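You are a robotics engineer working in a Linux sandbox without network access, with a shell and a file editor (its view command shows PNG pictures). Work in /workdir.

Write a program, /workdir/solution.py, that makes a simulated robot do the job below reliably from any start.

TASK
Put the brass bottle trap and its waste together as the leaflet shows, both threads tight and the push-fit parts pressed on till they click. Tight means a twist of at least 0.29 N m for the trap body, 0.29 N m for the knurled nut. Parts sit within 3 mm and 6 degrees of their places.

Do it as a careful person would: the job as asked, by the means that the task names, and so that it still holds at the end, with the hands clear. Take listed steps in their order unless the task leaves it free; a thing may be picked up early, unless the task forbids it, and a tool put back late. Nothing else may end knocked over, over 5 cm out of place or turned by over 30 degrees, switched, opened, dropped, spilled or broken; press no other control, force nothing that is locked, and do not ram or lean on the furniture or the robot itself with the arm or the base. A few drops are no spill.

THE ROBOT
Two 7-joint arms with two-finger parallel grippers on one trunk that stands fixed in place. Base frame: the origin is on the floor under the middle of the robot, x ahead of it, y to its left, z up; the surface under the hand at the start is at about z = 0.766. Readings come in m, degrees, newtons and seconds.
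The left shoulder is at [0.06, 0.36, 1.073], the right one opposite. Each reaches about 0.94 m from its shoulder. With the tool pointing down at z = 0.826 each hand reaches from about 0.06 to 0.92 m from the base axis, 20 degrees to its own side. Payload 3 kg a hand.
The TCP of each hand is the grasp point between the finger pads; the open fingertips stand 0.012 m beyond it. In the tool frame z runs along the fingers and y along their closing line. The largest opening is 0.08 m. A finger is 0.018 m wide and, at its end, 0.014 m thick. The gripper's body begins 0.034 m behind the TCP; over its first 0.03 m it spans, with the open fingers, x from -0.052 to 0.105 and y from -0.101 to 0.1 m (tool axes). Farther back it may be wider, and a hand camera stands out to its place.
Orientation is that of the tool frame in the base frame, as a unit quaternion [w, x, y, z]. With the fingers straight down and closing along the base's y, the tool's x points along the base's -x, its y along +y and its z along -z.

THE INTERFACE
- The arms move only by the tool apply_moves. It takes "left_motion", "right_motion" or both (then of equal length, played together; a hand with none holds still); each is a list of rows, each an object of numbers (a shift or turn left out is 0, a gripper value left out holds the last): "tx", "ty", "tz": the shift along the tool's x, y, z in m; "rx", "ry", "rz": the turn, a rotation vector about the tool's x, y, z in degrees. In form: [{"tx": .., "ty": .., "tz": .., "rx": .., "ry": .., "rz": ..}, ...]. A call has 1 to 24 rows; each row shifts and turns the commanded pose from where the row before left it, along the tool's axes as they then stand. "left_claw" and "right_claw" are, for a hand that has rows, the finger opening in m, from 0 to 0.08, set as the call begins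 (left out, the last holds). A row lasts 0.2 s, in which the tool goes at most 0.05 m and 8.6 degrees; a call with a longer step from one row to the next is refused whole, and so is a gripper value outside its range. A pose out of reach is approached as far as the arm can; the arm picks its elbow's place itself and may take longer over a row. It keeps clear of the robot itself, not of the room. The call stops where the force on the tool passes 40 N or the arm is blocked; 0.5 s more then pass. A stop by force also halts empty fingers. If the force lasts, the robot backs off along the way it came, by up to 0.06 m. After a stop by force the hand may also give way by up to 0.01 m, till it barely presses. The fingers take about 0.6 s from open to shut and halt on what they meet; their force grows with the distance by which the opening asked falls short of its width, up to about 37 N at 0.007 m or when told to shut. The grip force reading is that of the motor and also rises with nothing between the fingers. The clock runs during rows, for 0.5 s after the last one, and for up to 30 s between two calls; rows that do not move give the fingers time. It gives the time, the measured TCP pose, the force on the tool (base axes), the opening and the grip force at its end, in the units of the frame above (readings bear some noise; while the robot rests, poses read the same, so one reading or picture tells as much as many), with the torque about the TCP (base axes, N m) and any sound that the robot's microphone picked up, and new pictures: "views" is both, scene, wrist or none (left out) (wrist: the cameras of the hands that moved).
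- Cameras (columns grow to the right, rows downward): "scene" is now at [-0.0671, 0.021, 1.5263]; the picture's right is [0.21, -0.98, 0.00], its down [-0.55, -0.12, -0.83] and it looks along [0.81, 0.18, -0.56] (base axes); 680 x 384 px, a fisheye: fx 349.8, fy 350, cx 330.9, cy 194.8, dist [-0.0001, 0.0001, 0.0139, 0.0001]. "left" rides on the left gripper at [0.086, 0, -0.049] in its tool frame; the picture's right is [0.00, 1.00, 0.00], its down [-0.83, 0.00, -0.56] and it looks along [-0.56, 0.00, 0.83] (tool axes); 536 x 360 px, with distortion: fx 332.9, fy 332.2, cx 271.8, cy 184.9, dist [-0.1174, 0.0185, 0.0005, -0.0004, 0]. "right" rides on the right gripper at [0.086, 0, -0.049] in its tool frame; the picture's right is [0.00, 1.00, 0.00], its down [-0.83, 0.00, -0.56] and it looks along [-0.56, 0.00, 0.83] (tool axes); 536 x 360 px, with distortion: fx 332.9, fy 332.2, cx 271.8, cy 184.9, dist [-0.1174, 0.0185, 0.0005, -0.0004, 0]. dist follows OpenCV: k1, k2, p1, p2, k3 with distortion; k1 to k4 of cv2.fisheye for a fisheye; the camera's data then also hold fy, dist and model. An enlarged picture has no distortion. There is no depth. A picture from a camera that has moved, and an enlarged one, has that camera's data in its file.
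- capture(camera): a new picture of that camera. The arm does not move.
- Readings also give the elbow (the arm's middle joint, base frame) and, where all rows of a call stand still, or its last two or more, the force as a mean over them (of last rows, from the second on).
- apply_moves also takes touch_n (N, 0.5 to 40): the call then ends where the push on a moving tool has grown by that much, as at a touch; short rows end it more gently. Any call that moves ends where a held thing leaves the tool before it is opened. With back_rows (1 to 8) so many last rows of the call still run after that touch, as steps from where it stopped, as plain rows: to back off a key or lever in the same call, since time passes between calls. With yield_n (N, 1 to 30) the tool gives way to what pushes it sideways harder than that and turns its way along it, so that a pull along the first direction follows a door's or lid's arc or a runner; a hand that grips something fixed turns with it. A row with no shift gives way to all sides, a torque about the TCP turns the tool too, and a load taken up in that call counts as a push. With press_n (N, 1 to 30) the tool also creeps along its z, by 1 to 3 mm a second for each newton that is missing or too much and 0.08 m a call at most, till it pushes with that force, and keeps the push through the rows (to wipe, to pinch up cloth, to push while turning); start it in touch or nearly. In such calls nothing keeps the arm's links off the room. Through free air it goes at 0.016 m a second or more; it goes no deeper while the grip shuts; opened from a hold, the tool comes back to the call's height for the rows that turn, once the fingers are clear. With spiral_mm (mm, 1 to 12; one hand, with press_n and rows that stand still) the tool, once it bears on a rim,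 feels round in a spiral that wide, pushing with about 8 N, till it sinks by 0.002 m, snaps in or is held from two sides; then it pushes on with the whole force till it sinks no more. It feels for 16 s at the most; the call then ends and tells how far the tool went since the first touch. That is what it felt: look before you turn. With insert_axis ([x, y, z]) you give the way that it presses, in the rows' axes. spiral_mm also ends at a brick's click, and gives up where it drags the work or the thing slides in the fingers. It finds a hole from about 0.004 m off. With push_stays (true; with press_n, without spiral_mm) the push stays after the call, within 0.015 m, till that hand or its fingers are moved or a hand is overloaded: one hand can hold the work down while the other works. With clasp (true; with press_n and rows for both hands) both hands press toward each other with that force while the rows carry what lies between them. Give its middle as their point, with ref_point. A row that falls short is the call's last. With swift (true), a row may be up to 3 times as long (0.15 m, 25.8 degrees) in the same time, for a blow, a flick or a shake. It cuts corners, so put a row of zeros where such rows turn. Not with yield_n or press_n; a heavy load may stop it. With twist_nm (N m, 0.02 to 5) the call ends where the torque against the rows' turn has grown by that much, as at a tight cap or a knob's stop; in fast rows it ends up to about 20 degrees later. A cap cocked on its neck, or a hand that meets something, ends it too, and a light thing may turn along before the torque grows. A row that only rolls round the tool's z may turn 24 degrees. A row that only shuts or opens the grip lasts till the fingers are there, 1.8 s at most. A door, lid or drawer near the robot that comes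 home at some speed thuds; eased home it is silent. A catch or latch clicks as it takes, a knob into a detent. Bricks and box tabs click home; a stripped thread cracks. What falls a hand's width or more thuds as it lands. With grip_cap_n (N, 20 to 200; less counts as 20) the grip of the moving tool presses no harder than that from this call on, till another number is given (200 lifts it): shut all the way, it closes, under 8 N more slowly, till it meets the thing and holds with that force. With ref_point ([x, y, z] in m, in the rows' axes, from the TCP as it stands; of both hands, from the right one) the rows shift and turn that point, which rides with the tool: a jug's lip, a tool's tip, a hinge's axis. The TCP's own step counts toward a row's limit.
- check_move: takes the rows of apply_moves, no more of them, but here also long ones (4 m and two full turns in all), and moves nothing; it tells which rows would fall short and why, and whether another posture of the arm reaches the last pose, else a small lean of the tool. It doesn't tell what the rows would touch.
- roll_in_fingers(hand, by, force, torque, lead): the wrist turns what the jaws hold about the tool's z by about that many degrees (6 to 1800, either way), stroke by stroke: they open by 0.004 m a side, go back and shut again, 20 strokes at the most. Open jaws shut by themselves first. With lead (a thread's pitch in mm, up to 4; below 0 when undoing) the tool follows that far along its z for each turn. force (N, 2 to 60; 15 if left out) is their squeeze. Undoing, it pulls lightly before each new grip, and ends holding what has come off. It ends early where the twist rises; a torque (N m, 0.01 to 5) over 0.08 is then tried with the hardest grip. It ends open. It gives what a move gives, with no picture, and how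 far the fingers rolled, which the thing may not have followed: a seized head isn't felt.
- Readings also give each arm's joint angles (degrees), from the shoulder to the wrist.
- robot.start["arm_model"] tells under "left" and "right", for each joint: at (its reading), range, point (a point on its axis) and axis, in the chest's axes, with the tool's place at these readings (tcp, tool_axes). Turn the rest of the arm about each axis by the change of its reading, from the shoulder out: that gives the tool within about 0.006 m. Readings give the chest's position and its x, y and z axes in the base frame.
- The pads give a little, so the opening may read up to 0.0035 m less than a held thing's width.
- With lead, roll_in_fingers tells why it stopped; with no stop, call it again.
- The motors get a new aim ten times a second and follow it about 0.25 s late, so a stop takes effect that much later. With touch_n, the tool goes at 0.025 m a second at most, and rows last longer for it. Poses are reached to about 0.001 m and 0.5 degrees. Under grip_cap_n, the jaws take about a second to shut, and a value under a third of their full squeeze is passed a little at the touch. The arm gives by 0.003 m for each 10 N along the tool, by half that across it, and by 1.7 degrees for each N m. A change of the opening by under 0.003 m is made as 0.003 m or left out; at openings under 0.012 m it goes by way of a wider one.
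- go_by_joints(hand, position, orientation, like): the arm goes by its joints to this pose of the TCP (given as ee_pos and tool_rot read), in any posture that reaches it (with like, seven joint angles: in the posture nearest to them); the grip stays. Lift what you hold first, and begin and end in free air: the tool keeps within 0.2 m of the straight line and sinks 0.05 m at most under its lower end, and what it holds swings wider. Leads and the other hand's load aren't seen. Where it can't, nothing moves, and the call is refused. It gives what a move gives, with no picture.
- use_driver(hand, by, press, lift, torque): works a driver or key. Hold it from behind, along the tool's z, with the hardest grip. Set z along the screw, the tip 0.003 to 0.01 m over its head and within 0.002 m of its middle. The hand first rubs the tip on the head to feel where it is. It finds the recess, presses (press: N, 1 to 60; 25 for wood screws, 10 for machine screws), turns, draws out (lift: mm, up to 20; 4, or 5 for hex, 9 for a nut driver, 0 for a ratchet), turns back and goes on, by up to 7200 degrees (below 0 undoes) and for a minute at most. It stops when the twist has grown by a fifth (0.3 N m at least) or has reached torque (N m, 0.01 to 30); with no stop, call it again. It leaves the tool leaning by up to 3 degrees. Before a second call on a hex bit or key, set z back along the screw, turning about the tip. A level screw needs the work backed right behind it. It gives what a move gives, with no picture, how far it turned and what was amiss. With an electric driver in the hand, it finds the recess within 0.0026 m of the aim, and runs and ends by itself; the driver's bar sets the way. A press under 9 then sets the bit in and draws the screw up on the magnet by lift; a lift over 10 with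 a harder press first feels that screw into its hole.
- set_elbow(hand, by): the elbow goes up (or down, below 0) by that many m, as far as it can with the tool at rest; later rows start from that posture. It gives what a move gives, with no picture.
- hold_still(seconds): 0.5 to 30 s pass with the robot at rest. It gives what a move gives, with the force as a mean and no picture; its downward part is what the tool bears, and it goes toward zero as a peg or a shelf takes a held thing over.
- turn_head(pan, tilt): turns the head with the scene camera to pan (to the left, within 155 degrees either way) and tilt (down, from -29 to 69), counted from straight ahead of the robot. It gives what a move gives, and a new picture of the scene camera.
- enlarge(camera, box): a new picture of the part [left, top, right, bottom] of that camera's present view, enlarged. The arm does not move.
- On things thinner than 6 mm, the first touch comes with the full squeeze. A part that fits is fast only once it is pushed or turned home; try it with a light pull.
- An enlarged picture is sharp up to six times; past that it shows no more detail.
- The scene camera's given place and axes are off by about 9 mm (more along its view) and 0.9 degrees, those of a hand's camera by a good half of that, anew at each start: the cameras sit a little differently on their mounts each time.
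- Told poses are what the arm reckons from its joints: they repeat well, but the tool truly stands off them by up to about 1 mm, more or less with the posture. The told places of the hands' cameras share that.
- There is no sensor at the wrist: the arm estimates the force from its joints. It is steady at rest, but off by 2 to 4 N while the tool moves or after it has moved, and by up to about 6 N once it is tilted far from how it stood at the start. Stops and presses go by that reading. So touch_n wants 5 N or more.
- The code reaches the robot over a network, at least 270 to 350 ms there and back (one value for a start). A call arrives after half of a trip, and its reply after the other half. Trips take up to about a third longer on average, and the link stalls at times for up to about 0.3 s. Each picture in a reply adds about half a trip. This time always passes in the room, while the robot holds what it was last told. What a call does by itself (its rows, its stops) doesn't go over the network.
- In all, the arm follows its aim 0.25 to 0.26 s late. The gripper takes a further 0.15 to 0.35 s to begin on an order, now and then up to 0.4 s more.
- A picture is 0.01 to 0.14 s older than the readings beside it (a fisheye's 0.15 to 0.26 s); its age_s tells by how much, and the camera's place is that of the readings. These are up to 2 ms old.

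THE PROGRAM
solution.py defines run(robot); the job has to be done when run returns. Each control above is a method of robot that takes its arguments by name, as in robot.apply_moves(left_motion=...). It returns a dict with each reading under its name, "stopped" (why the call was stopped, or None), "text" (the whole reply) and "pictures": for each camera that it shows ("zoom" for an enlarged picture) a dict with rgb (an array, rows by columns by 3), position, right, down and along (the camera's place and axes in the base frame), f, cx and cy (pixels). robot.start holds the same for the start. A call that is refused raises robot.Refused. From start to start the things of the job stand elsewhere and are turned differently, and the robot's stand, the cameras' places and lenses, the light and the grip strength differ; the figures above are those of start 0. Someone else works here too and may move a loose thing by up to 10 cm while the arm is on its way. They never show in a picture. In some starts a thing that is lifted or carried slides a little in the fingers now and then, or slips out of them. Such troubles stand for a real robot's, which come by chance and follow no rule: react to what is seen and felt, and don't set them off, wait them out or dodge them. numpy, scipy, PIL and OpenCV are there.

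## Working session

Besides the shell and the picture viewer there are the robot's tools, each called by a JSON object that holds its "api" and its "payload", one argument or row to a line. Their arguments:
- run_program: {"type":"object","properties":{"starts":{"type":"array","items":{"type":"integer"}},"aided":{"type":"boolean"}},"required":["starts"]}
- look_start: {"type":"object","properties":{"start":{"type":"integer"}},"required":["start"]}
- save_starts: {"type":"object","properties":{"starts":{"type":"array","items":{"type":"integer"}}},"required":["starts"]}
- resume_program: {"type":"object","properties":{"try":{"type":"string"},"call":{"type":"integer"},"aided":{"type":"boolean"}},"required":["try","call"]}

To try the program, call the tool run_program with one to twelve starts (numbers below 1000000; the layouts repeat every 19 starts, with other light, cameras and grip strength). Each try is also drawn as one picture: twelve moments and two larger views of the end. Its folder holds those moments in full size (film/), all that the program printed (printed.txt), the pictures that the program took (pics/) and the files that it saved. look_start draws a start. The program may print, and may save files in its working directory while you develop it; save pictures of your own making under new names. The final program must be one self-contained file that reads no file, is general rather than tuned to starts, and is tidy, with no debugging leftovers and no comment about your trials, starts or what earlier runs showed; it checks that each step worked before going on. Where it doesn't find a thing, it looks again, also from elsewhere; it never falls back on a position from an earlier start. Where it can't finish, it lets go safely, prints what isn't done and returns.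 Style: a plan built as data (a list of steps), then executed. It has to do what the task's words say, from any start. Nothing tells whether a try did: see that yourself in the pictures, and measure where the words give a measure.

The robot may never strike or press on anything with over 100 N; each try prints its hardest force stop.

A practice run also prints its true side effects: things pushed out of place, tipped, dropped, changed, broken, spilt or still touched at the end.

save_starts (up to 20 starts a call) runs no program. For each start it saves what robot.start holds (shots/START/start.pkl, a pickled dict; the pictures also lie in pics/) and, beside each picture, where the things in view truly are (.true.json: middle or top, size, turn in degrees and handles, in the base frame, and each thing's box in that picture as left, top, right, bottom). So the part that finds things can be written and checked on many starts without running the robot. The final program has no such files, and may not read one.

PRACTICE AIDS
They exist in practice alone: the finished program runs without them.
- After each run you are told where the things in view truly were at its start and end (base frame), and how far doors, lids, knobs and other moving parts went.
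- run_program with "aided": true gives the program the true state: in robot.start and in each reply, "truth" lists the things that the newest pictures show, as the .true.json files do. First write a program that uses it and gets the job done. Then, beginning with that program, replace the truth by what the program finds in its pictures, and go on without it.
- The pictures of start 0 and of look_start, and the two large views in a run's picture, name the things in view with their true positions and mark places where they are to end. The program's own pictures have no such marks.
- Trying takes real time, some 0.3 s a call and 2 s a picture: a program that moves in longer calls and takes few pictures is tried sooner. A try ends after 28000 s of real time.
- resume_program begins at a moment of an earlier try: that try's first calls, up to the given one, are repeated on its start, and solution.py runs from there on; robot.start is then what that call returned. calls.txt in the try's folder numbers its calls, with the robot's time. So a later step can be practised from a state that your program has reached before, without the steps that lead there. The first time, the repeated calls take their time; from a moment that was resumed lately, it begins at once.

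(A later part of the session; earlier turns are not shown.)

```bash
cd /workdir; cat src/f_job.py
```

```text
# ---------------------------------------------------------------- the work

GOOD_FIT = 0.48
HEAD_POSES = (0, 48), (25, 45), (-25, 45), (0, 32), (0, 62)
# Views of the bottle that tell a hand camera's error: yaw, shift toward the robot, height.
CALIBRATION_VIEWS = (0, 0.05, 0.215), (-60, 0, 0.165), (60, 0, 0.165), (0, 0, 0.12)
YAWS = range(-180, 180, 10)
HOVER = 35  # mm over the trap at which a held part is measured
TILTS = 0, 15, -15, 30, -30, 45, -45, 60, -60, 68, -68, 78, -78, 90, -90


class Bench:
    """Getting about and finding things."""

    def __init__(self, robot):
        self.robot = robot
        self.sounds = []
        self.hands = [Hand(robot, side, self.sounds) for side in ("left", "right")]
        self.hand = self.hands[0]
        self.head = Camera(robot, "scene")
        self.head_pose = None
        self.room = None
        self.misses = []
        self.fallen = set()

    def choose(self, options, opening, snug=(), hands=None):
        """Make the hand that is best for one of the options the working one; give that option."""
        best = None
        for hand in hands or sorted(self.hands, key=lambda hand: hand is not self.hand):
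            limit = best.cost - 0.4 if best else np.inf
            option = best_option(self.room, hand.arm, options, hand_balls(opening), snug, limit)
            if option:
                best, chosen = option, hand
        if best is None:
            raise Trouble("neither hand can get there")
        self.hand = chosen
        return best

    def cross(self, hand, goal, joints):
        """Take a hand to a pose by a clear route, if there is one."""
        routes = clear_routes(self.room, hand.arm, hand.joints, hand.pose, goal, joints, hand.balls())
        for up, over, posture in routes[:4]:
            if not np.allclose(up, hand.pose):
                hand.glide(up)
            try:
                hand.swing_to(over, posture)
            except self.robot.Refused:
                continue
            if not np.allclose(over, goal):
                hand.glide(goal)
            return True
        return False

    def park(self, hand):
        if np.linalg.norm((hand.pose - hand.rest)[:3, 3]) < 0.01:
            return
        if self.room is None:
            hand.glide(hand.rest)
            return
        joints = hand.arm.solve(hand.rest[None], hand.arm.seeds[1:2], 40)[0][0]
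        for _ in range(4):
            if self.cross(hand, hand.rest, joints):
                return
            self.edge_away(hand)
        raise Trouble(f"the {hand.side} hand finds no way back")

    def edge_away(self, hand):
        """Move a hand a little, whichever way gives it the most room."""
        paths = np.array([[shift(way * length) @ hand.pose for length in (0.02, 0.04)]
                          for way in (-hand.pose[:3, 2], Z, X, -X, Y, -Y)])
        postures, reached = hand.arm.follow(paths, np.tile(hand.joints, (len(paths), 1)))
        gaps = self.room.gaps(hand.arm, postures, hand.balls()).min(axis=1)
        hand.glide(paths[np.where(reached, gaps, -1).argmax(), -1], touch_n=12)

    def park_both(self):
        for hand in self.hands:
            self.park(hand)

    def gets_to(self, option):
        """Take the working hand to the beginning of an option, with the other one out of the way."""
        self.park(self.hands[self.hand is self.hands[0]])
        for make_room in self.park, self.edge_away, self.edge_away:
            if self.cross(self.hand, option.path[0], option.joints):
                return True
            make_room(self.hand)
        return self.cross(self.hand, option.path[0], option.joints)

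    def travel(self, option):
        if not self.gets_to(option):
            raise Trouble("there is no clear way")

    def look_down_on(self, point, height=0.08, yaw=0):
        """Take a hand over a point, so that its camera sees it."""
        options = [Option(abs(wrapped(turned - yaw)) / 90 + abs(tilt) / 30,
                          [tool_pose(point, turned, tilt) @ shift(-Z * height)])
                   for turned in YAWS for tilt in (0, 20, -20)]
        self.travel(self.choose(options, 0.08))

    def find_kit(self):
        """Find the bottle in its stand with the head camera."""
        self.park_both()
        spots = np.mgrid[0.25:1.0:0.006, -0.7:0.7:0.006, 0:1].reshape(3, -1).T
        spots[:, 2] = COUNTER_HEIGHT - COUNTER.high[2]
        for pan, tilt in HEAD_POSES:
            self.turn_head(pan, tilt)
            view = self.head.look(self.head_pose, apply(self.head_pose, circle(1, 0.3) * 0.48 + Z))
            for score, pose in scan(view, BOTTLE, spots, view.coloured("brass"), [0])[:1]:
                if score > 0.4:
                    self.room = Room(shift(pose[:3, 3]))
                    return
        raise Trouble("the bottle is nowhere to be seen")

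    def turn_head(self, pan, tilt):
        reply = self.robot.turn_head(pan=float(pan), tilt=float(tilt))
        self.head_pose = camera_pose(reply["pictures"]["scene"])

    def measure_kit(self):
        """Measure the bottle's place and each hand camera's error; the height comes from a touch."""
        for hand in self.hands[::-1]:
            views = [self.view_bottle(hand, *where) for where in CALIBRATION_VIEWS]
            for span in (0.02, 0.004):
                self.calibrate_from(hand, views, span)
        lift = self.touch_bottle()
        self.room.kit = shift(Z * lift) @ self.room.kit
        for hand in self.hands:
            hand.camera.correction = shift(hand.mount[:3, :3].T @ Z * -lift) @ hand.camera.correction

    def view_bottle(self, hand, yaw, back, height):
        room = self.room
        inward = unit(apply(inverse(room.kit), hand.arm.points[0]) * [1, 1, 0])
        options = [Option(abs(turned) / 60 + pull / 0.04,
                          [room.kit @ tool_pose(Z * height - X * back + inward * pull, yaw + turned)])
                   for turned in (0, 20, -20) for pull in (0, 0.02, 0.04, 0.06)]
        self.travel(self.choose(options, 0.08, hands=[hand]))
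        view = hand.look(BOTTLE.middle(room.kit), 0.065 + back)
        if back:
            score, room.kit = fit(view, BOTTLE, room.kit, level(back))
            if score < 0.3:
                raise Trouble("the hand camera does not see the bottle")
        return view

    def calibrate_from(self, hand, views, span):
        room, sightings, headings = self.room, [], []
        middle = BOTTLE.middle(room.kit)
        for view in views:
            view.camera = view.told @ hand.camera.correction
            freedoms = level(span) + [slide(unit(middle - view.eye), 0.7 * span), swing(Z, 300 * span)]
            _, pose = fit(view, BOTTLE, room.kit, freedoms)
            sightings.append((view.told, apply(inverse(view.camera), BOTTLE.middle(pose))))
            headings.append(heading_of(pose[:3, 0]))
        correction, point, miss = calibrate(sightings, middle)
        if miss > span:
            raise Trouble("the views of the bottle disagree")
        hand.camera.correction = shift(hand.mount[:3, :3].T @ Z * (point - middle)[2]) @ correction
        room.kit = shift([*point[:2], room.kit[2, 3]]) @ turn(Z * np.median(headings))

    def touch_bottle(self):
        """Feel the bottle's rim with the fingertips; tell how much higher it is than thought."""
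        rim = BOTTLE.shape.height + FINGERTIP
        options = [Option(abs(yaw) / 90, [self.room.kit @ tool_pose(Z * (rim + 0.02), yaw)]) for yaw in YAWS]
        self.travel(self.choose(options, 0.03))
        self.hand.open(0.03)
        above = self.hand.pose
        touched = self.hand.feel(shift(-Z * 0.045) @ above, 6)
        height = self.hand.measured[2, 3] - 0.4 * MM
        self.hand.glide(above)
        if not touched:
            raise Trouble("the bottle's rim was not felt")
        return height - rim - self.room.kit[2, 3]

    def find_parts(self):
        self.survey(self.overview(), LOOSE_PARTS)

    def overview(self):
        """The head camera's pictures of the four quarters of the work place, set right by the bottle."""
        self.park_both()
        spots = self.room.spots()[::7]
        way = spots.mean(axis=0) - self.head_pose[:3, 3]
        self.turn_head(heading_of(way), 90 - np.degrees(np.arccos(-unit(way)[2])))
        offsets = (spots - self.room.kit[:3, 3] + [0.06, 0.025, 0])[:, :2]
        quarters = [spots[(offsets * side > -0.06).all(axis=1)] for side in itertools.product((1, -1), repeat=2)]
        views = [self.head.look(self.head_pose, np.vstack([quarter, quarter + Z * 0.1])) for quarter in quarters]
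        score, pose = fit(views[0], BOTTLE, self.room.kit, level(0.05), self.room.stack(but=BOTTLE))
        for view in views if score > 0.35 else ():
            view.camera = shift((self.room.kit - pose)[:3, 3]) @ view.camera
        return views

    def survey(self, views, parts):
        """Note where the parts are: the best fits go first, and no two share a place in a picture."""
        room, hits, spots = self.room, [], self.room.spots()
        free = {view: np.ones(view.rgb.shape[:2], np.uint8) for view in views}
        for view in views:
            view.blank(free[view], [(part.shape, room.pose_of(part)) for part in room.fitted])
            for part in parts:
                room.loose.pop(part, None)
                mask = view.coloured(part.colour) * free[view]
                for score, pose in self.scan_for(view, part, spots, mask):
                    score -= 0.15 * sum(other is part and agree(part, pose, missed, 0.02, 35)
                                        for other, missed in self.misses)
                    hits.append((view, part, score, pose))
        for view, part, score, pose in sorted(hits, key=lambda hit: -evidence(*hit)):
            skin = apply(pose, part.shape.skin(0.005))
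            if score > 0.33 and part not in room.loose and view.share(free[view], skin) > 0.5:
                room.loose[part] = pose
                for other in views:
                    other.blank(free[other], part.solids(pose))

    def scan_for(self, view, part, spots, mask):
        """Fits of a loose part as it is laid out, or as it may lie after a fall."""
        if part in self.fallen:
            return scan(view, part, spots, mask, (0, *part.rests, *part.props[1::2]))
        return scan(view, part, spots + Z * part.pedestal * MM, mask, (0, *part.rests))

    def find(self, part):
        """Look for a part with the head camera and, failing that, with the hands all round."""
        alike = [other for other in LOOSE_PARTS if other.colour == part.colour and other not in self.room.fitted]
        self.survey(self.overview(), alike)
        for x, y, yaw in (0.05, -0.08, 70), (0.05, 0.1, -70), (0, -0.26, 0), (-0.2, -0.2, 0), (-0.2, 0.15, 0):
            if part in self.room.loose:
                return
            known = dict(self.room.loose)
            spot = apply(self.room.kit, np.array([x, y, 0]))
            self.look_down_on(spot, 0.28, yaw)
            self.survey([self.hand.look(spot, 0.3)], [part])
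            self.room.loose.update(known)
        if part not in self.room.loose:
            raise Trouble("it is nowhere to be seen")

    def examine(self, part):
        """Fit a loose part anew in a close picture; forget its place if it is not there."""
        room, hand = self.room, self.hand
        guess = room.loose.pop(part)
        view = hand.look(part.middle(guess), part.shape.reach + 0.025 + 0.02 * bool(part.extras))
        blockers = hand.solids() + room.stack()

        def freed(score, pose):
            """A fit that takes no surface for granted, if that is clearly better."""
            depth = slide(unit(part.middle(pose) - view.eye), 0.014)
            free = fit(view, part, pose, level(0.003) + [depth] + leaning(pose, 8), blockers)
            unfit = room.rise_of(part, free[1]) < -2 * MM or agree(part, pose, free[1], 0.0035, 4)
            return (score, pose) if unfit else better((score, pose), free)

        aloft = room.rise_of(part, guess) > 0.012
        freedoms = level(0.004) + leaning(guess, 12) if aloft else lying_freely(part, guess, 0.02)
        hits = [freed(*fit(view, part, guess, freedoms, blockers))]
        if hits[0][0] < GOOD_FIT + 0.07 * (not aloft) or part.extras:
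            spots = room.spots()
            spots = spots[np.linalg.norm((spots - part.middle(guess))[:, :2], axis=1) < 0.04]
            hits += [freed(*fit(view, part, pose, lying_freely(part, pose, 0.004), blockers))
                     for _, pose in self.scan_for(view, part, spots, view.coloured(part.colour))[:3]]
        score, pose = max(hits, key=lambda hit: evidence(view, part, *hit, blockers))
        if score < GOOD_FIT or any(np.linalg.norm(other.middle(place) - part.middle(pose)) < 0.02
                                   for other, place in room.loose.items()):
            self.misses.append((part, guess))
            return None
        room.loose[part] = pose
        return pose

    def look_again_at(self, part):
        """Examine a loose part from above; forget its place if no hand gets over it."""
        pose = self.room.loose[part]
        try:
            self.look_down_on(part.middle(pose), 0.14 + part.shape.height / 2)
        except Trouble:
            self.misses.append((part, self.room.loose.pop(part)))
        else:
            self.examine(part)

    def locate_trap(self, view, part):
        """Set the trap's axis by a close picture: first by all of the trap, then by one of its parts."""
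        room, pose = self.room, self.room.pose_of(part)
        others, hand = room.stack(but=part), self.hand.solids()
        trap = replace(part, extras=[(shape, inverse(pose) @ place) for shape, place in room.stack()])
        score, seen = fit(view, trap, pose, level(0.004), hand)
        if score > 0.33 + 0.025 * np.linalg.norm((seen - pose)[:3, 3]) / MM:
            score, closer = search(view, part, seen, level(0.0006), 1.2, hand + others, rounds=8)
            seen = closer if score > 0.4 and agree(part, seen, closer, 1.3 * MM) else seen
            room.kit = shift((seen - pose)[:3, 3]) @ room.kit
```

```bash
cd /workdir; cat src/g_fit.py
```

```text
CLICK_FORCE = 31       # N
PINCH_BULGE = 0.5 * MM  # a ring held by its wall looks that much farther from the fingers than it is


@dataclass
class Grip:
    """A planned grip: the way in, the tool's pose in the part's frame and the fingers' opening."""
    way: Option
    tool: np.ndarray
    opening: float
    final: bool = True  # whether the part can be put on the trap in this grip


def grip_on(part, pose, ground, yaw, tilt):
    """The tool's pose in the part's frame for a grip, or None if the pads would not get hold."""
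    dip = FINGERTIP * np.cos(np.radians(tilt)) + 0.009 * abs(np.sin(np.radians(tilt)))
    grip = tool_pose(Z * max(part.pinch * MM, part.tips * MM + dip), yaw, tilt) @ shift(-Y * part.wall * MM)
    down = -(pose @ grip)[2, 2]
    if down < 0.5:
        return None
    tips = apply(pose @ grip, np.array([[-0.009, 0, FINGERTIP], [0.009, 0, FINGERTIP]]))
    grip = grip @ shift(-Z * max(0, ground + 1.2 * MM - tips[:, 2].min()) / down)
    contact = apply(inverse(grip), Z * part.pinch * MM)
    return grip if abs(contact[0]) < 0.007 and contact[2] < 0.011 else None


def grip_cost(hand, pose, tool):
    """A good grip is from above, with level jaws, and lets the camera see what lies under the part."""
    under = unit(apply(inverse(tool @ hand.mount) @ pose, -Z * HOVER * MM))
    return ((180 - lean_of(tool)) / 40) ** 2 + 20 * tool[2, 1] ** 2 + 1.5 * (abs(under[1]) > 0.43)


def way_in(tool):
    """The tool's poses on the way to a grip, in it and after the lift."""
    return [tool @ shift(-Z * 0.08), tool @ shift(-Z * 0.03), tool, shift(Z * 0.04) @ tool]


def fingertips_at(point, yaw, tilt):
    """The tool's pose with the lower edges of its fingertips either side of a point."""
    return tool_pose(point, yaw, tilt) @ shift([-0.009 * np.sign(round(tilt / 10)), 0, -FINGERTIP])


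class Fitter(Bench):
    """Putting the parts on the trap."""

    def __init__(self, robot):
        super().__init__(robot)
        self.origin = None
        self.failed_grips = []

    def put_on(self, step):
        astray = self.origin and not self.hand.load and step.part not in self.room.loose
        if not (astray and self.settle(step)):
            if not self.hand.load:
                self.take(step)
            self.insert(step)
            if not self.settle(step):
                raise Trouble("it is not seen on the trap")
        self.origin, self.failed_grips = None, []

    def placings(self, step, held):
        """The ways to bring a held part down on the trap, from where the camera sees past it."""
        eye = (inverse(held) @ self.hand.mount)[:3, 3]
        sight = np.hypot(*eye[:2]) * HOVER / (HOVER + max(0, eye[2] / MM))
        aside = shift(-unit(eye * [1, 1, 0]) * max(0, step.part.shape.radius + 0.004 - sight))
        lowest = step.mouth + 2 if step.part.wall else step.release  # a finger inside a ring stops on the rim
        return [Option(0, [self.room.on_axis(step.mouth + HOVER, heading) @ aside @ inverse(held),
                           self.room.on_axis(step.mouth + 3, heading) @ inverse(held),
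                           self.room.on_axis(lowest, heading) @ inverse(held)])
                for heading in (YAWS if step.heading is None else [step.heading])]

    def plan_grip(self, step):
        """Choose a hand that can both take the part and put it on. Gives the grip, or None."""
        part, room = step.part, self.room
        poses = [room.loose[part]]
        if part.reversible and lean_of(poses[0]) > 45:
            poses.append(poses[0] @ turn(X * 180, part.shape.centre))
        ground = room.ground(part.middle(poses[0]))[2]
        on_trap = room.rise_of(part, poses[0]) > 0.03
        if part.wall and (on_trap or lean_of(poses[0]) > 20):
            return None
        snug, opening = (part, *room.fitted) if on_trap else (part,), opening_for(part, 14)
        best, limit = None, np.inf
        for tilt, pose in itertools.product((0,) if part.wall else TILTS, poses):
            grips = [grip_on(part, pose, ground, yaw, tilt) for yaw in range(0, 360, 5)]
            tools = [pose @ grip for grip in grips if grip is not None]
            options = [Option(abs(tilt) / 60 + grip_cost(self.hand, pose, tool) + self.tried(tool), way_in(tool))
                       for tool in tools]
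            for hand in sorted(self.hands, key=lambda hand: hand is not self.hand):
                extra = 0 if hand is self.hand else 0.2
                taking = best_option(room, hand.arm, options, hand_balls(opening), snug, limit - extra)
                if taking is None:
                    continue
                grip = inverse(pose) @ taking.path[2]
                placing = best_option(room, hand.arm, self.placings(replace(step, heading=None), inverse(grip)),
                                      hand_balls(opening_for(part, 10)), room.fitted, limit - extra - taking.cost)
                if placing:
                    best, limit = (hand, pose, Grip(taking, grip, opening)), taking.cost + placing.cost + extra
        if best is None:
            return None
        self.hand, room.loose[part], grip = best
        return grip

    def plan_pinch(self, part):
        """Choose a hand that can pinch the part's wall, only to move it. Gives the grip, or None."""
        room, pose, options = self.room, self.room.loose[part], []
        core, opening = apply(pose, part.core()), np.ptp(part.rim()) + 0.014
        ways = unit(np.roll(core, 1, axis=0) - np.roll(core, -1, axis=0))
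        for (point, way), yaw, tilt in itertools.product(zip(core[::2], ways[::2]), YAWS, (0, 25, -25)):
            tool = fingertips_at(point, yaw, tilt)
            for shallow, depth in enumerate((0.005, 0.002, 0)) if abs(way @ tool[:3, 1]) < 0.15 else ():
                down = shift(-Z * min(depth, point[2] - room.ground(point)[2] - 1.2 * MM)) @ tool
                cost = abs(tilt) / 25 + (core[:, 2].max() - point[2]) / 0.008 + shallow
                options.append(Option(cost + self.tried(down), way_in(down)))
        with suppress(Trouble):
            option = self.choose(options, opening, (part, *room.fitted))
            return Grip(option, inverse(pose) @ option.path[2], opening, final=False)

    def tried(self, tool):
        """How often the fingers have closed along that line in vain."""
        return sum(abs(tool[:3, 1] @ other[:3, 1]) > 0.85 for other in self.failed_grips)

    def close_in(self, step):
        """Bring the open hand up to the part, looking at it from afar and from near. Gives the grip."""
        part, room = step.part, self.room
        for _ in range(6):
            if part not in room.loose:
                self.find(part)
            grip = self.plan_grip(step) or (self.plan_pinch(part) if min(part.rim()) else None)
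            pose, hand = room.loose[part], self.hand
            if grip is None or not self.gets_to(grip.way):
                self.failed_grips += [pose @ grip.tool] if grip else []
                self.look_again_at(part)
                continue
            hand.open(grip.opening)
            seen = self.examine(part)
            if (seen is None or not agree(part, pose, seen, 0.015)
                    or room.hand_clearance((seen @ grip.tool)[None], hand.balls(), (part, *room.fitted)) < -2 * MM):
                continue
            pose, tool = seen, seen @ grip.tool
            hand.glide(tool @ shift(-Z * (0.026 + max(0, part.highest(pose) - tool[2, 3]))))
            seen = self.examine(part)
            if seen is not None and agree(part, pose, seen, 0.004):
                return grip
            hand.glide(tool @ shift(-Z * 0.08))
        room.loose.pop(part, None)
        raise Trouble("no hand gets at it")

    def take(self, step):
        part, room = step.part, self.room
        grip = self.close_in(step)
        hand, tool = self.hand, room.loose[part] @ grip.tool
        self.failed_grips.append(tool)
        near = tool @ shift(-Z * np.linalg.norm((hand.pose - tool)[:3, 3]))
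        hand.glide(near)
        by_wall = part.wall and grip.final
        if by_wall:
            self.dip_into_ring(tool)
        else:
            hand.feel(tool, 7, 0.004 if grip.final else 0.002)
        if np.linalg.norm((hand.measured - tool)[:3, 3]) > 0.003:
            hand.glide(near)
            raise Trouble("the fingers met something on their way down")
        width = hand.shut(200 if grip.final and not part.wall else 20) / MM
        least, most = (part.width - 3.8, part.width + 2) if grip.final else (2, grip.opening / MM - 6)
        if not least < width < most:
            hand.open(grip.opening)
            hand.glide(near)
            raise Trouble(f"the fingers shut to {width:.1f} mm")
        self.origin = part, room.loose.pop(part), tool, hand.joints
        hand.load = part, shift(Z * (hand.measured - tool)[2, 3] * bool(by_wall)) @ inverse(grip.tool)
        hand.glide(shift(Z * 0.03) @ hand.pose, 0.015)
        if not grip.final:
            self.set_aside(grip.opening)
            raise Trouble("it first had to be moved to where the fingers can get round it")

    def set_aside(self, opening):
        """Put the pinched part on a free place of the counter. If it hangs, trail it, so that it lies flat."""
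        room, hand = self.room, self.hand
        part, held = hand.load
        pose, tilt = hand.pose @ held, np.degrees(np.arcsin(-hand.pose[2, 0]))
        aside = Y * np.sign(part.middle(held)[1]) * np.mean(part.rim())
        if lean_of(pose) > 20:
            trail, tips = 2 * aside, 0.004
        else:
            trail, tips = 0 * Y, max(0, (hand.pose @ inverse(fingertips_at(0 * Z, hand.yaw, tilt)))[2, 3]
                                     - part.lowest(pose))
        options = []
        for y, yaw in itertools.product(np.arange(-0.24, 0.17, 0.08), YAWS):
            spot = room.ground(apply(room.kit, np.array([-0.19, y, 0])))
            down = fingertips_at(spot + Z * (tips + MM), yaw, tilt) @ shift(-aside)
            crowd = sum(np.linalg.norm(other.middle(place) - spot) < 0.12 for other, place in room.loose.items())
            options.append(Option(10 * crowd + np.linalg.norm(spot - hand.pose[:3, 3]) / 0.2,
                                  [shift(Z * 0.065) @ down @ shift(trail), down]))
        option = self.choose(options, opening, hands=[hand])
        self.travel(option)
        with suppress(Trouble):
            hand.feel(shift(-Z * 2 * MM) @ option.path[1], 7, 0.004)
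        hand.open(opening)
        room.loose[part] = shift(room.ground(apply(option.path[1], aside)))
        self.fallen.add(part)
        hand.glide(shift(Z * 0.06) @ hand.pose)

    def dip_into_ring(self, tool):
        """Put a finger into a ring, down to the peg that centres it if there is one."""
        hand = self.hand
        hand.feel(shift(Z * 0.003) @ tool, 7, 0.004)
        hand.feel(shift(-Z * 0.005) @ tool, 7, 0.0015)
        if (tool - hand.measured)[2, 3] > 1.5 * MM:
            hand.glide(tool)

    def line_up(self, step):
        """Hold the part over the trap, and measure both. Gives its pose at height 0 on the axis."""
        part, room, hand = step.part, self.room, self.hand
        for _ in range(3):
            held = hand.load[1]
            self.travel(self.choose(self.placings(step, held), opening_for(part, 10), room.fitted, [hand]))
            tool, mouth = hand.measured, room.on_axis(step.mouth)[:3, 3]
            pose = tool @ held
            view = hand.look([mouth, pose[:3, 3], apply(pose, Z * part.shape.height)], 0.042)
            lever, blockers = part.middle(pose) - tool[:3, 3], hand.solids()[:6]
            likely = level(0.003) + [swing(tool[:3, axis], 3, lever) for axis in (0, 1)]
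            possible = [slide(np.cross(Z, tool[:3, 1]), 0.008), slide(Z, 0.01), swing(tool[:3, 1], 20, lever)]
            hit = fit(view, part, pose, likely, blockers)
            slid = fit(view, part, pose, possible, blockers)[1]
            score, seen = better(hit, fit(view, part, slid, likely + [slide(Z, 0.002)], blockers))
            if score > 0.35:
                hand.load = part, shift(-Y * PINCH_BULGE * bool(part.wall)) @ inverse(tool) @ seen
            self.locate_trap(view, step.onto)
            if lean_of(hand.pose @ hand.load[1]) < 6:
                return room.heading_of(hand.pose @ hand.load[1])
        raise Trouble("it keeps shifting in the fingers")

    def insert(self, step):
        """Lower the held part onto the trap and let go of it."""
        part, room, hand = step.part, self.room, self.hand
        self.sounds.clear()
        for _ in range(3):
            heading = self.line_up(step)
            held = hand.load[1]
            over, down = (room.on_axis(height, heading) @ inverse(held)
                          for height in (step.mouth + 3, step.release - 3))
            hand.glide(over, 0.015)
            hand.feel(down, 6 if part.wall else 8, 0.001 if part.wall else 0.002)
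            if not part.wall and room.height_of(hand.measured @ held) > step.mouth - 2.5:
                hand.play([hand.pose] * 3, press_n=10, spiral_mm=4, insert_axis=(hand.pose[:3, :3].T @ -Z).tolist())
                down = shift(Z * (down - hand.pose)[2, 3]) @ hand.pose
                hand.feel(down, 8)
            if part.wall or room.height_of(hand.measured @ held) < step.mouth - 2.5:
                break
            hand.glide(over)
        else:
            raise Trouble("it does not go on")
        if step.click:
            hand.glide(shift(-Z * 0.011) @ down, MM, touch_n=CLICK_FORCE)
        hand.open(opening_for(part, 9))
        room.fitted[part] = shift(Z * step.rest * MM) @ turn(Z * heading)
        hand.glide(hand.pose @ shift(-Z * 0.06), 0.02)

    def inspect(self, step):
        """Look at a part on the trap, from a second side if need be. Gives its pose, or None."""
        part, room = step.part, self.room
        seat = room.fitted.pop(part, shift(Z * step.rest * MM))
        top = room.on_axis(step.rest)[:3, 3] + Z * part.shape.height
        centre, radius = top - Z * part.shape.height / 4, part.shape.reach + 0.03
        camera = self.hand.measured @ self.hand.mount
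        way = apply(inverse(camera), centre)
        in_sight = unit(way)[2] > 0.9 and way[2] < 0.23 and camera[2, 3] > top[2] + 0.03
        for from_here in (in_sight, False):
            room.fitted[part] = seat
            if not from_here:
                over = room.on_axis(max(step.mouth, room.height_of(shift(top))))[:3, 3]
                self.look_down_on(over, yaw=-50 if self.hand.yaw > 0 else 50)
            pose = self.find_on_trap(self.hand.look(centre, radius), step)
            if pose is not None:
                room.fitted[part] = shift(Z * step.rest * MM) @ turn(Z * room.heading_of(pose))
                return pose
        return None

    def find_on_trap(self, view, step):
        """The pose of the part in a picture of the trap: in its seat, or else hung up over it."""
        part, room = step.part, self.room
        self.locate_trap(view, step.onto)
        seat = room.kit @ room.fitted.pop(part)
        blockers, mask = self.hand.solids() + room.stack(), view.coloured(part.colour, COLOURS_ON_TRAP)

        def rated(score, pose):
            share = coverage(view, part, [pose], mask, blockers)[0]
            return score * min(1, share / 0.6), pose

        def possible(poses):
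            if part.props:
                return room.clearance(np.array([apply(pose, part.core()) for pose in poses]), MM / 10) > 0
            return [part.lowest(pose) > seat[2, 3] - 1.5 * MM for pose in poses]

        turning = [swing(Z, 12)] if part.extras else []
        score, pose = fit(view, part, seat, [slide(Z, 0.0015)] + level(0.0005) + turning, blockers)
        sight = part.middle(pose) - view.eye
        seated = rated(score, shift(sight * max(0, (seat - pose)[2, 3]) / sight[2]) @ pose)
        starts = self.perches(step, seat)
        if part.props:
            starts = np.array(starts)[possible(starts)]
            starts = starts[np.argsort(-coverage(view, part, starts, mask, blockers))[:50]]
        blur = blurs_for(view, part, part.middle(seat))[0]
        rough = [rated(*search(view, part, pose, [slide(Z, 0.004)] + leaning(pose, 10), blur, blockers))
                 for pose in starts]
        hung = [rated(*fit(view, part, pose, [slide(Z, 0.002)] + level(0.002) + leaning(pose, 5), blockers))
                for _, pose in unlike(part, rough, 5, 0.003, 8)]
        hung = [hit for hit in hung if possible([hit[1]])[0]]
        score, pose = better(seated, max(hung, key=lambda hit: hit[0], default=seated))
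        return pose if score > 0.4 else None

    def perches(self, step, seat):
        """Poses in which a part may hang up over its seat; a ring may also hook on the rim."""
        part, bore = step.part, step.part.shape.section[:, 0].min()
        poses = [shift(Z * rise * MM) @ seat @ turn(lean, part.shape.centre)
                 for rise in np.arange(3, step.mouth - step.rest + 8, 8)
                 for lean in (0 * X, *(20 * circle(1, 0.8)))[:9 if part.shape.height < 0.02 else 1]]
        for lean, slack, heading in itertools.product(part.props, (0, 0.0035, 0.007), range(0, 360, 20)):
            out, down = bore * (1 - np.cos(np.radians(lean))) + slack, bore * np.sin(np.radians(lean))
            poses += [self.room.on_axis(step.mouth, heading) @ shift([out, 0, -drop]) @ turn(Y * lean)
                      @ shift(-part.shape.centre) for drop in np.arange(down, -0.004, -0.004)]
        return poses

    def settle(self, step):
        """Press a part down till it sits in its place and has clicked. Tells whether it is on the trap."""
        part, room, felt_down = step.part, self.room, 0
        for presses in range(4):
            pose = self.inspect(step)
            if pose is None:
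                return False
            height, lean = room.height_of(pose) - step.rest, lean_of(pose)
            seated = (height < 4 or felt_down) and lean < max(step.lean, 10 * (felt_down > 1))
            clicked = any("snap" in sound or "click" in sound for sound in self.sounds)
            if seated and (clicked or not step.click or presses > 1):
                return True
            if presses == 3 or lean > 40:
                break
            felt_down += self.press(step, pose, presses)
        del room.fitted[part]
        room.loose[part] = pose
        raise Trouble("it does not go down to its seat")

    def press(self, step, pose, presses):
        """Press a part down with the fingertips, one on its higher side. Tells whether it is down."""
        part, room, lean = step.part, self.room, lean_of(pose)
        opening, ledge = part.ledge[0] * MM, step.rest + part.ledge[1]
        top = max(ledge, room.height_of(shift(Z * part.highest(pose)))) + 5
        low_side = heading_of(room.kit[:3, :3].T @ pose[:3, 2]) + 90 * presses * (lean < 8)
        options = []
        for yaw, tilt in itertools.product(YAWS, (0, 15, -15, -62, -75)):
            above, down = (room.on_axis(height) @ fingertips_at(0 * Z, yaw, tilt) for height in (top, ledge + 1))
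            cost = abs(tilt) / 15 + min(5, lean / 3) * abs(np.cos(np.radians(yaw - low_side)))
            options.append(Option(cost, [above @ shift(-Z * 0.04), above, down]))
        option = self.choose(options, opening, room.fitted)
        self.travel(option)
        hand, kit = self.hand, room.kit
        hand.open(opening)
        self.locate_trap(hand.look(part.middle(pose), part.shape.reach + 0.03), step.onto)
        away, above, down = (room.kit @ inverse(kit) @ tool for tool in option.path)
        hand.glide(above, 0.02)
        over_rim = top - max(ledge, step.mouth) - 2
        if lean > 8 and over_rim > 8:
            self.level_out(part, room.kit @ inverse(kit) @ pose, over_rim * MM)
        hand.glide(shift(-Z * 0.014) @ down, MM, touch_n=CLICK_FORCE if step.click else 12)
        short = (hand.measured - down)[2, 3] / MM + 1
        hand.glide(above, 0.02)
        hand.glide(away @ shift(-Z * 0.02))
        return abs(short) < 1.6

    def level_out(self, part, pose, depth):
        """Meet the high side of a hooked part, which stands nearer to the axis, and follow it down and out."""
        hand, radius = self.hand, part.ledge[0] * MM / 2
        high = apply(pose, unit(pose[2, :3] * [1, 1, 0]) * radius + Z * part.ledge[1] * MM)
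        way, end = unit(pose[:3, 2] * [1, 1, 0]), shift(-Z * depth) @ hand.pose
        hand.glide(shift(way * ((high - self.room.kit[:3, 3]) @ way + radius + 0.002)) @ hand.pose)
        if hand.glide(end, MM, touch_n=8):
            hand.glide(shift((end - hand.pose)[:3, 3] * [1, 1, 0]) @ hand.pose, MM)

    def recover(self):
        """After trouble: put down what is held where it came from, and let go."""
        hand, room = self.hand, self.room
        if hand.load:
            part, pose, tool, joints = self.origin
            self.gets_to(Option(0, [shift(Z * 0.04) @ tool], joints))
            hand.feel(shift(Z * ((tool - hand.pose)[2, 3] - 0.003)) @ hand.pose, 7)
            room.loose[part] = hand.pose @ inverse(tool) @ pose
        elif self.origin and self.origin[0] not in (*room.loose, *room.fitted):
            part, pose, tool, _ = self.origin
            self.fallen.add(part)
            if not hand.opening and np.linalg.norm((hand.pose - tool)[:3, 3]) < 0.04:
                room.loose[part] = pose
        if not hand.opening:
            hand.open(min(0.08, hand.reading("gripper_width") + 0.01))
            hand.glide(hand.pose @ shift(-Z * 0.05), 0.02, touch_n=12)


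def opening_for(part, play):
    return min(0.08, (part.width + play) * MM)
```

```bash
cd /workdir; cat src/h_screw.py src/i_plan.py; cat dev/hook.py; cat dev/drop.py
```

```text
PITCH = 2.0    # mm
TURNS = 3
TIGHT = 0.32   # N m: over the twist asked, as the arm only estimates it
AIM = 0.5      # N m
STIFF = 0.055  # N m by which the twist grows for each degree once the seal bears


class Plumber(Fitter):
    """Screwing the threaded parts tight."""

    def __init__(self, robot):
        super().__init__(robot)
        self.turned = {}

    def screw_tight(self, step):
        part, room = step.part, self.room
        self.turned.setdefault(part, 0.0)
        tool, span = self.take_up_strokes(step)
        hand, posture, roll = self.hand, self.hand.joints, lean_of(tool) > 179

        def at(angle, turned):
            """The tool at an angle along its stroke, when the part has been turned so far."""
            height = part.seat + PITCH * max(0, TURNS - turned / 360)
            return room.on_axis(height, -angle) @ tool

        def sweep(first, last, per_row, driving):
            angles = np.linspace(first, last, int(abs(last - first) / per_row) + 2)[1:]
            hand.play([at(angle, self.turned[part] + driving * (angle - first)) for angle in angles])
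            self.turned[part] += driving * (last - first)
            return last

        angle, twists = 0.0, [0.0]
        while not is_tight(twists) and len(twists) < 16:
            if angle > span - 14:
                angle = sweep(angle, 0, 22 if roll else 8.3, False)
                if abs(hand.joints - posture).max() > 5:  # the elbow creeps from stroke to stroke
                    with suppress(self.robot.Refused):
                        hand.swing_to(hand.pose, posture)
            if abs(hand.shut(step.squeeze) / MM - part.width + 1) > 3:
                hand.open(opening_for(part, 10))
                raise Trouble("the fingers do not get hold of it")
            free = 360 * TURNS - 6 - self.turned[part]
            if free > 3:
                angle = sweep(angle, min(span, angle + free), 12 if roll else 8.3, True)
                hand.open(opening_for(part, 10))
            else:
                angle = sweep(angle, angle + max(4.5, 2 + (AIM - max(0, twists[-1])) / STIFF), 2, True)
                twists.append(self.let_go_and_weigh(part))
        if not roll:
            sweep(angle, 0, 8.3, False)
        hand.glide(hand.pose @ shift(-Z * 0.05), 0.02)
        if not is_tight(twists):
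            raise Trouble(f"the twist is only {twists[-1]:.2f} N m")
        self.check_thread(step)

    def let_go_and_weigh(self, part):
        """The twist that the fingers hold: the drop in the torque as they open."""
        hand = self.hand
        held = hand.reading("moment")[2]
        hand.open(opening_for(part, 10))
        hand.play([hand.pose] * 3)
        return held - hand.reading("moment")[2]

    def take_up_strokes(self, step):
        """Bring a hand round the part, at the beginning of the longest stroke that it can make.

        Gives the tool's pose there in the frame of the part, and the stroke's angle.
        """
        part, room = step.part, self.room
        height = part.seat + PITCH * max(0, TURNS - self.turned[part] / 360)
        room.fitted[part] = shift(Z * (height * MM - room.fitted[part][2, 3])) @ room.fitted[part]
        options = []
        for span, tilt, yaw in itertools.product(step.strokes, step.tilts, YAWS):
            tool = tool_pose(Z * step.grip * MM, yaw, tilt)
            tool = shift(-0.004 * tool[:3, 2] * [1, 1, 0]) @ tool
            arc = [room.on_axis(height, -angle) @ tool for angle in np.linspace(0, span, 7)]
            options.append(Option(250 / span + abs(tilt - step.tilts[0]) / 30, [arc[0] @ shift(-Z * 0.05), *arc]))
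        option = self.choose(options, opening_for(part, 10), room.fitted)
        self.travel(option)
        tool = inverse(room.on_axis(height)) @ option.path[1]
        span = 6 * -rotation_of(option.path[2] @ inverse(option.path[1]))[2]
        self.hand.open(opening_for(part, 10))
        self.locate_trap(self.hand.look(part.middle(room.pose_of(part)), part.shape.reach + 0.03), part)
        if self.hand.feel(room.on_axis(height) @ tool, 8, 0.005):
            self.hand.glide(option.path[0])
            raise Trouble("the fingers met something on their way in")
        return tool, span

    def check_thread(self, step):
        """Check in a picture that the part has gone all the way down its thread."""
        part, room = step.part, self.room
        room.fitted[part] = seat = shift(Z * part.seat * MM) @ turn(Z * (step.heading or 0))
        pose = self.inspect(PutOn(part, step.onto, part.seat + 8, part.seat, part.seat))
        room.fitted.setdefault(part, seat)
        if pose is None or room.height_of(pose) > part.seat + 2.5:
            raise Trouble("it is not screwed home")


def is_tight(twists):
    """Whether the twist was enough in three grips, or in two and well over that in one of them."""
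    return sum((twist > TIGHT) + (twist > AIM - 0.05) / 2 for twist in twists) > 2


# ---------------------------------------------------------------- the plan

@dataclass
class Prepare:
    words: str
    action: str

    def do(self, plumber):
        getattr(plumber, self.action)()


@dataclass
class PutOn:
    """Put a part on the trap. The heights are those of its foot over the board, in mm."""
    part: Part
    onto: Part
    mouth: float            # where it first meets the trap if it is off the axis
    release: float          # how far it is carried down
    rest: float             # where it comes to rest
    click: bool = False
    heading: float = None
    lean: float = 4.5       # the most it may lean there, until the next part presses it flat

    @property
    def words(self):
        return f"put the {self.part.name} on the {self.onto.name}" + " till it clicks" * self.click

    def do(self, plumber):
        plumber.put_on(self)


@dataclass
class Screw:
    """Screw a part tight, gripped so many mm over its foot, with one of the tilts and strokes."""
    part: Part
    onto: Part
    grip: float
    tilts: tuple
    strokes: tuple
    squeeze: float = 200
    heading: float = None

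    @property
    def words(self):
        return f"screw the {self.part.name} tight"

    def do(self, plumber):
        plumber.screw_tight(self)


PLAN = [
    Prepare("find the bottle", "find_kit"),
    Prepare("measure the bottle's place", "measure_kit"),
    Prepare("find the parts", "find_parts"),
    PutOn(BLACK_SEAL, BOTTLE, mouth=83, release=81.5, rest=66),
    PutOn(BODY, BOTTLE, mouth=83, release=77, rest=77, heading=-82),
    Screw(BODY, BOTTLE, grip=67, tilts=(0,), strokes=(180, 140, 100), heading=-90),
    PutOn(TUBE, BODY, mouth=137, release=93, rest=93),
    PutOn(WASHER, TUBE, mouth=203, release=166, rest=137, lean=14),
    PutOn(NUT, TUBE, mouth=187, release=164, rest=134),
    Screw(NUT, BODY, grip=13, tilts=(-62, -72, -82), strokes=(100, 80, 60), squeeze=30),
    PutOn(WASTE, TUBE, mouth=203, release=187, rest=187, click=True),
    PutOn(WHITE_SEAL, WASTE, mouth=237, release=235.5, rest=231),
    PutOn(FLANGE, WASTE, mouth=237, release=225, rest=225, click=True),
    PutOn(CATCHER, FLANGE, mouth=243, release=225, rest=225),
    PutOn(DOME, CATCHER, mouth=261, release=251, rest=251, click=True),
    Prepare("take the hands clear", "park_both"),
]
LOOSE_PARTS = [step.part for step in PLAN if isinstance(step, PutOn)]
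TRIES = 7


def attempt(plumber, step):
    """Do a step, again if need be. Tells whether it worked."""
    for _ in range(TRIES):
        try:
            step.do(plumber)
            return True
        except Exception as trouble:
            print(f"Trying to {step.words}: {trouble}")
        try:
            plumber.recover()
        except Exception as trouble:
            print(f"Putting it back: {trouble}")
    return False


def run(robot):
    plumber = Plumber(robot)
    for index, step in enumerate(PLAN):
        if not attempt(plumber, step):
            attempt(plumber, PLAN[-1])
            print("Not done:", "; ".join(step.words for step in PLAN[index:-1] or [step]))
            return
    print("The trap is put together.")

# ================================================================ development hook
import time as _time, pickle as _pickle, traceback as _tb
np.set_printoptions(precision=2, suppress=True, linewidth=250)
_LOG = open("log.txt", "w"); _S = dict(n=0, clock=0, truth=[], pic=0, views=[], p=None)
def _log(*a): print("%4d %5.0f" % (_S["n"], _S["clock"]), *a, file=_LOG, flush=True)
_NAMES = {"bottle": "trap bottle", "flange": "waste flange", "dome": "waste dome"}
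def _truth(part):
    for t in _S["truth"] or []:
        if t["name"] == _NAMES.get(part.name, part.name): return "TRUE %s yaw %s tilt %s z %s" % (t["centre"], t["yaw"], t["tilt"], t["foot_top_z"])
    return ""
def _pose(part, T):
    return "None" if T is None else "mid %s lean %.1f head %.1f foot %.1f" % ((part.middle(T) * 1e3), lean_of(T), heading_of(T[:3, 0]), T[2, 3] * 1e3)
class _Proxy:
    def __init__(s, r): s.r = r; s.start = r.start; s.Refused = r.Refused
    def __getattr__(s, name):
        f = getattr(s.r, name)
        def call(**k):
            if _S["clock"] > _LIMIT: raise _Over()
            try: rep = f(**k)
            except s.r.Refused as e:
                _log("REFUSED", name, str(e)[:300]); raise
            _S["n"] += 1; _S["clock"] = rep.get("clock", _S["clock"])
            if rep.get("truth"): _S["truth"] = rep["truth"]
            h = k.get("hand") or ("left" if "left_motion" in k else "right" if "right_motion" in k else None)
            if h:
                extra = [l for l in rep["text"].split("\n") if not l.startswith(("left_", "right_", "clock", "chest", "head ", "left joints allow", "right joints allow", "stops so far", "stopped in"))]
                T = shift(rep[h + "_ee_pos"]); T[:3, :3] = Rotation.from_quat(np.roll(rep[h + "_tool_rot"], -1)).as_matrix()
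                _log("   ", name[:5], h[0], len(k.get(h + "_motion", [])), {a.replace(h, ""): (round(b, 4) if isinstance(b, float) else b) for a, b in k.items() if not isinstance(b, list) and a != "hand"} or "",
                     T[:3, 3] * 1e3, "y%.1f l%.1f" % (wrapped(heading_of(T[:3, 1]) - 90), 180 - lean_of(T)), "F", rep[h + "_wrist_force"], "M", rep[h + "_moment"], "w%.1f" % (rep[h + "_gripper_width"] * 1e3),
                     "q", np.round(rep[h + "_joint angles"]).astype(int), (rep["stopped"] or "")[:70], extra or "")
            return rep
        return call
_fits = []
_fit0 = fit
def fit(view, part, pose, freedoms, blockers=()):
    hit = _fit0(view, part, pose, freedoms, blockers); _fits.append((view, part, hit[0], hit[1], list(blockers))); return hit
_look0 = Camera.look
def _look(s, *a):
    v = _look0(s, *a); v.n = _S["n"]; v.cam = s.name; _S["view"] = v; return v
Camera.look = _look
def _draw(tag, view, items):
    im = cv2.resize(view.rgb, None, fx=2, fy=2, interpolation=cv2.INTER_CUBIC)
    for part, T, bl in items:
        for u in view.project(outline(view, part, T, bl, 5)[0]): cv2.circle(im, (int((2 * u[0] + .5) * 8), int((2 * u[1] + .5) * 8)), 8, (255, 0, 255), -1, cv2.LINE_AA, shift=3)
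    cv2.putText(im, "%d %s" % (view.n, tag), (5, 24), 0, .8, (0, 255, 0), 2); cv2.imwrite("v%04d_%s.jpg" % (view.n, tag.split()[0]), im[..., ::-1], [1, 85])
def _keep(kind, view, **k):
    view.maps = {}; v = {a: b for a, b in view.__dict__.items()}; _pickle.dump(dict(kind=kind, view=v, truth=_S["truth"], **k), open("k%04d_%s.pkl" % (view.n, kind), "wb"))
def _state(p):
    h = p.hand
    return dict(kit=p.room.kit.copy(), fitted={a.name: b for a, b in p.room.fitted.items()}, loose={a.name: b for a, b in p.room.loose.items()}, tool=h.measured, width=float(h.reading("gripper_width")), load=h.load and (h.load[0].name, h.load[1]))
def _wrap(cls, name, after):
    f = getattr(cls, name)
    def g(s, *a, **k):
        i = len(_fits); st = _state(s) if s.room else None
        try: r = f(s, *a, **k)
        except Trouble as e:
            _log(name, "TROUBLE", e)
            if name == "line_up": after(s, a, None, _fits[i:], st)
            raise
        after(s, a, r, _fits[i:], st); return r
    setattr(cls, name, g)
def _sc(fs, part): return " ".join("%.2f" % f[2] for f in fs if f[1] is part)
def _a_examine(s, a, r, fs, st):
    _log("EXAMINE", a[0].name, _sc(fs, a[0]), _pose(a[0], r), _truth(a[0])); _draw("examine " + a[0].name, _S["view"], [(a[0], fs[-1][3] if r is None else r, fs[-1][4])]); _keep("examine", _S["view"], part=a[0].name, state=st, result=r)
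def _a_locate(s, a, r, fs, st): _log("LOCATE", a[1].name, "%.2f" % fs[-1][2], "kit", s.room.kit[:3, 3] * 1e3, "moved", (s.room.kit - st["kit"])[:2, 3] * 1e3, "fine", (s.room.pose_of(a[1]) - fs[-1][3])[:2, 3] * 1e3, _truth(a[1])); _S["loc"] = (fs[-1][1], s.room.pose_of(a[1]), fs[-1][4])
def _a_line(s, a, r, fs, st):
    part, h = a[0].part, s.hand
    if h.load and fs:
        d = (h.measured @ h.load[1]); e = h.measured @ st["load"][1]
        _log("LINEUP", part.name, _sc(fs, part), "in-hand change", (part.middle(d) - part.middle(e)) * 1e3, "foot", (d - e)[:3, 3] * 1e3, rotation_of(d @ inverse(e)), _pose(part, d), _truth(part))
        _draw("lineup " + part.name, _S["view"], [(part, d, h.solids()[:6]), _S["loc"]]); _keep("lineup", _S["view"], part=part.name, state=st, after=_state(s))
def _a_inspect(s, a, r, fs, st):
    part = a[1].part; _log("INSPECT", part.name, _sc(fs, part), _pose(part, r), "height %.1f" % s.room.height_of(r) if r is not None else "", _truth(part))
    _draw("inspect " + part.name, _S["view"], [(part, fs[-1][3] if r is None else r, fs[-1][4]), _S["loc"]]); _keep("inspect", _S["view"], part=part.name, state=st, after=_state(s), result=r)
def _a_survey(s, a, r, fs, st):
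    for part in a[1]: _log("SURVEY", part.name, _pose(part, s.room.loose.get(part)))
    for v in a[0]: _draw("survey", v, [(p, T, []) for p, T in s.room.loose.items()]); _keep("survey", v, state=st)
def _a_cal(s, a, r, fs, st): _log("CAL", a[0].side, _sc(fs, BOTTLE), "kit", s.room.kit[:3, 3] * 1e3, "%.2f" % heading_of(s.room.kit[:3, 0]), a[0].camera.correction[:3, 3] * 1e3, rotation_of(a[0].camera.correction), _truth(BOTTLE))
_wrap(Bench, "examine", _a_examine); _wrap(Bench, "locate_trap", _a_locate); _wrap(Fitter, "line_up", _a_line); _wrap(Fitter, "find_on_trap", _a_inspect); _wrap(Bench, "survey", _a_survey); _wrap(Bench, "calibrate_from", _a_cal)
_wrap(Bench, "touch_bottle", lambda s, a, r, fs, st: _log("TOUCH lift %.1f" % (r * 1e3)))
_wrap(Plumber, "let_go_and_weigh", lambda s, a, r, fs, st: _log("TWIST %.2f turned %.1f" % (r, s.turned[a[0]]), _truth(a[0])))
_wrap(Fitter, "press", lambda s, a, r, fs, st: _log("PRESSED", a[0].part.name, r))
def _trace(cls):
    f = cls.do
    def g(s, p):
        try: f(s, p)
        except Trouble: raise
        except Exception: _log(_tb.format_exc()); raise
    cls.do = g
for _c in (Prepare, PutOn, Screw): _trace(_c)
cv2.setNumThreads(1)
_attempt0 = attempt
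_UNTIL = None
_RESUME = None
_LIMIT = 1700
class _Over(BaseException): pass
def _load(p):
    d = _pickle.load(open("/workdir/runs/%s/step%02d.pkl" % _RESUME, "rb")); st = d["state"]; P = {q.name: q for q in [BOTTLE] + LOOSE_PARTS}
    p.room = Room(st["kit"]); p.room.fitted = {P[a]: b for a, b in st["fitted"].items()}; p.room.loose = {P[a]: b for a, b in st["loose"].items()}
    for i, h in enumerate(p.hands):
        h.camera.correction, h.pose, h.opening, h.reply = d["corr"][i], d["pose"][i], d["opening"][i], p.robot.r.start
        if h.side == d["side"]: p.hand = h
    p.head_pose, p.turned = d["head"], {P[a]: b for a, b in d["turned"].items()}; _S["n"] = d["n"]
def attempt(p, step):
    if _RESUME and PLAN.index(step) < _RESUME[1]: return True
    if _RESUME and PLAN.index(step) == _RESUME[1] and p.room is None: _load(p)
    if _UNTIL is not None and step is not PLAN[-1] and PLAN.index(step) >= _UNTIL: return False
    _log("=====", PLAN.index(step), step.words, "cpu %.0f" % _time.process_time(), "real %.0f" % (_time.time() - _T0))
    if p.room:
        _pickle.dump(dict(state=_state(p), corr=[h.camera.correction for h in p.hands], grey=[h.camera.grey for h in p.hands] + [p.head.grey], pose=[h.pose for h in p.hands], opening=[h.opening for h in p.hands], side=p.hand.side, head=p.head_pose, turned={a.name: b for a, b in p.turned.items()}, n=_S["n"]), open("step%02d.pkl" % PLAN.index(step), "wb"))
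    try: return _attempt0(p, step)
    except Exception:
        _log(_tb.format_exc()); print(_tb.format_exc()[-600:]); return False
_run0 = run
def run(robot):
    r = _Proxy(robot)
    if _RESUME: r.start = _pickle.load(open("/workdir/runs/%s/start.pkl" % _RESUME[0], "rb"))
    _pickle.dump(dict(r.start), open("start.pkl", "wb"))
    try: _run0(r)
    except _Over: print("DEV TIME LIMIT")
    _log("END", "cpu %.0f" % _time.process_time(), "real %.0f" % (_time.time() - _T0))
_T0 = _time.time()

_print0 = print
def print(*a, **k):
    if "file" not in k: _log("PRINT", *a)
    _print0(*a, **k)
# ================================================================ development: injected drops
import os as _os
_seed = int(abs(hash(_os.getcwd()))) % 2**31
try: _seed = int(_os.getcwd().split("start")[-1])
except Exception: pass
_rng = np.random.default_rng(_seed)
TRIES = 9
_DROPS = {WASHER: 1, WHITE_SEAL: 2}
_MODES = ["carry", "carry", "carry", "hover", "off"]
_UNTIL = None
_LIMIT = 2000
_line0 = Fitter.line_up
def _line(s, step):
    part, hand, room = step.part, s.hand, s.room
    if _DROPS.get(part, 0) <= 0: return _line0(s, step)
    _DROPS[part] -= 1; mode = _rng.choice(_MODES)
    if mode == "off":
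        heading = _line0(s, step); a = _rng.uniform(0, 6.28); off = _rng.uniform(1.5, 3.5) * MM * np.array([np.cos(a), np.sin(a), 0])
        hand.load = part, inverse(hand.pose) @ shift(off) @ hand.pose @ hand.load[1]; _log("PRINT DEV off-centre", off * 1e3); return heading
    o = s.choose(s.placings(step, hand.load[1]), opening_for(part, 10), room.fitted, [hand]); start = hand.pose[:3, 3].copy()
    share = 0 if mode == "hover" else _rng.uniform(0.05, 0.8)
    way = (start - o.path[0][:3, 3]) * [1, 1, 0]
    s.travel(o)
    if share: hand.glide(shift(way * share) @ hand.pose)
    v = -unit(way) * _rng.uniform(0, 0.012) * (share > .2)
    _log("PRINT DEV drop", mode, "%.2f" % share, "at", (hand.pose @ hand.load[1])[:3, 3] - room.kit[:3, 3])
    hand.load = None
    hand.play([shift(v * i) @ hand.pose for i in (1, 2, 3)], **{hand.side + "_claw": float(hand.grasped + 0.012)})
    hand.play([hand.pose] * 2)
    hand.play([hand.pose], **{hand.side + "_claw": 0.0})
    raise Trouble("it slipped out of the fingers")
Fitter.line_up = _line
```

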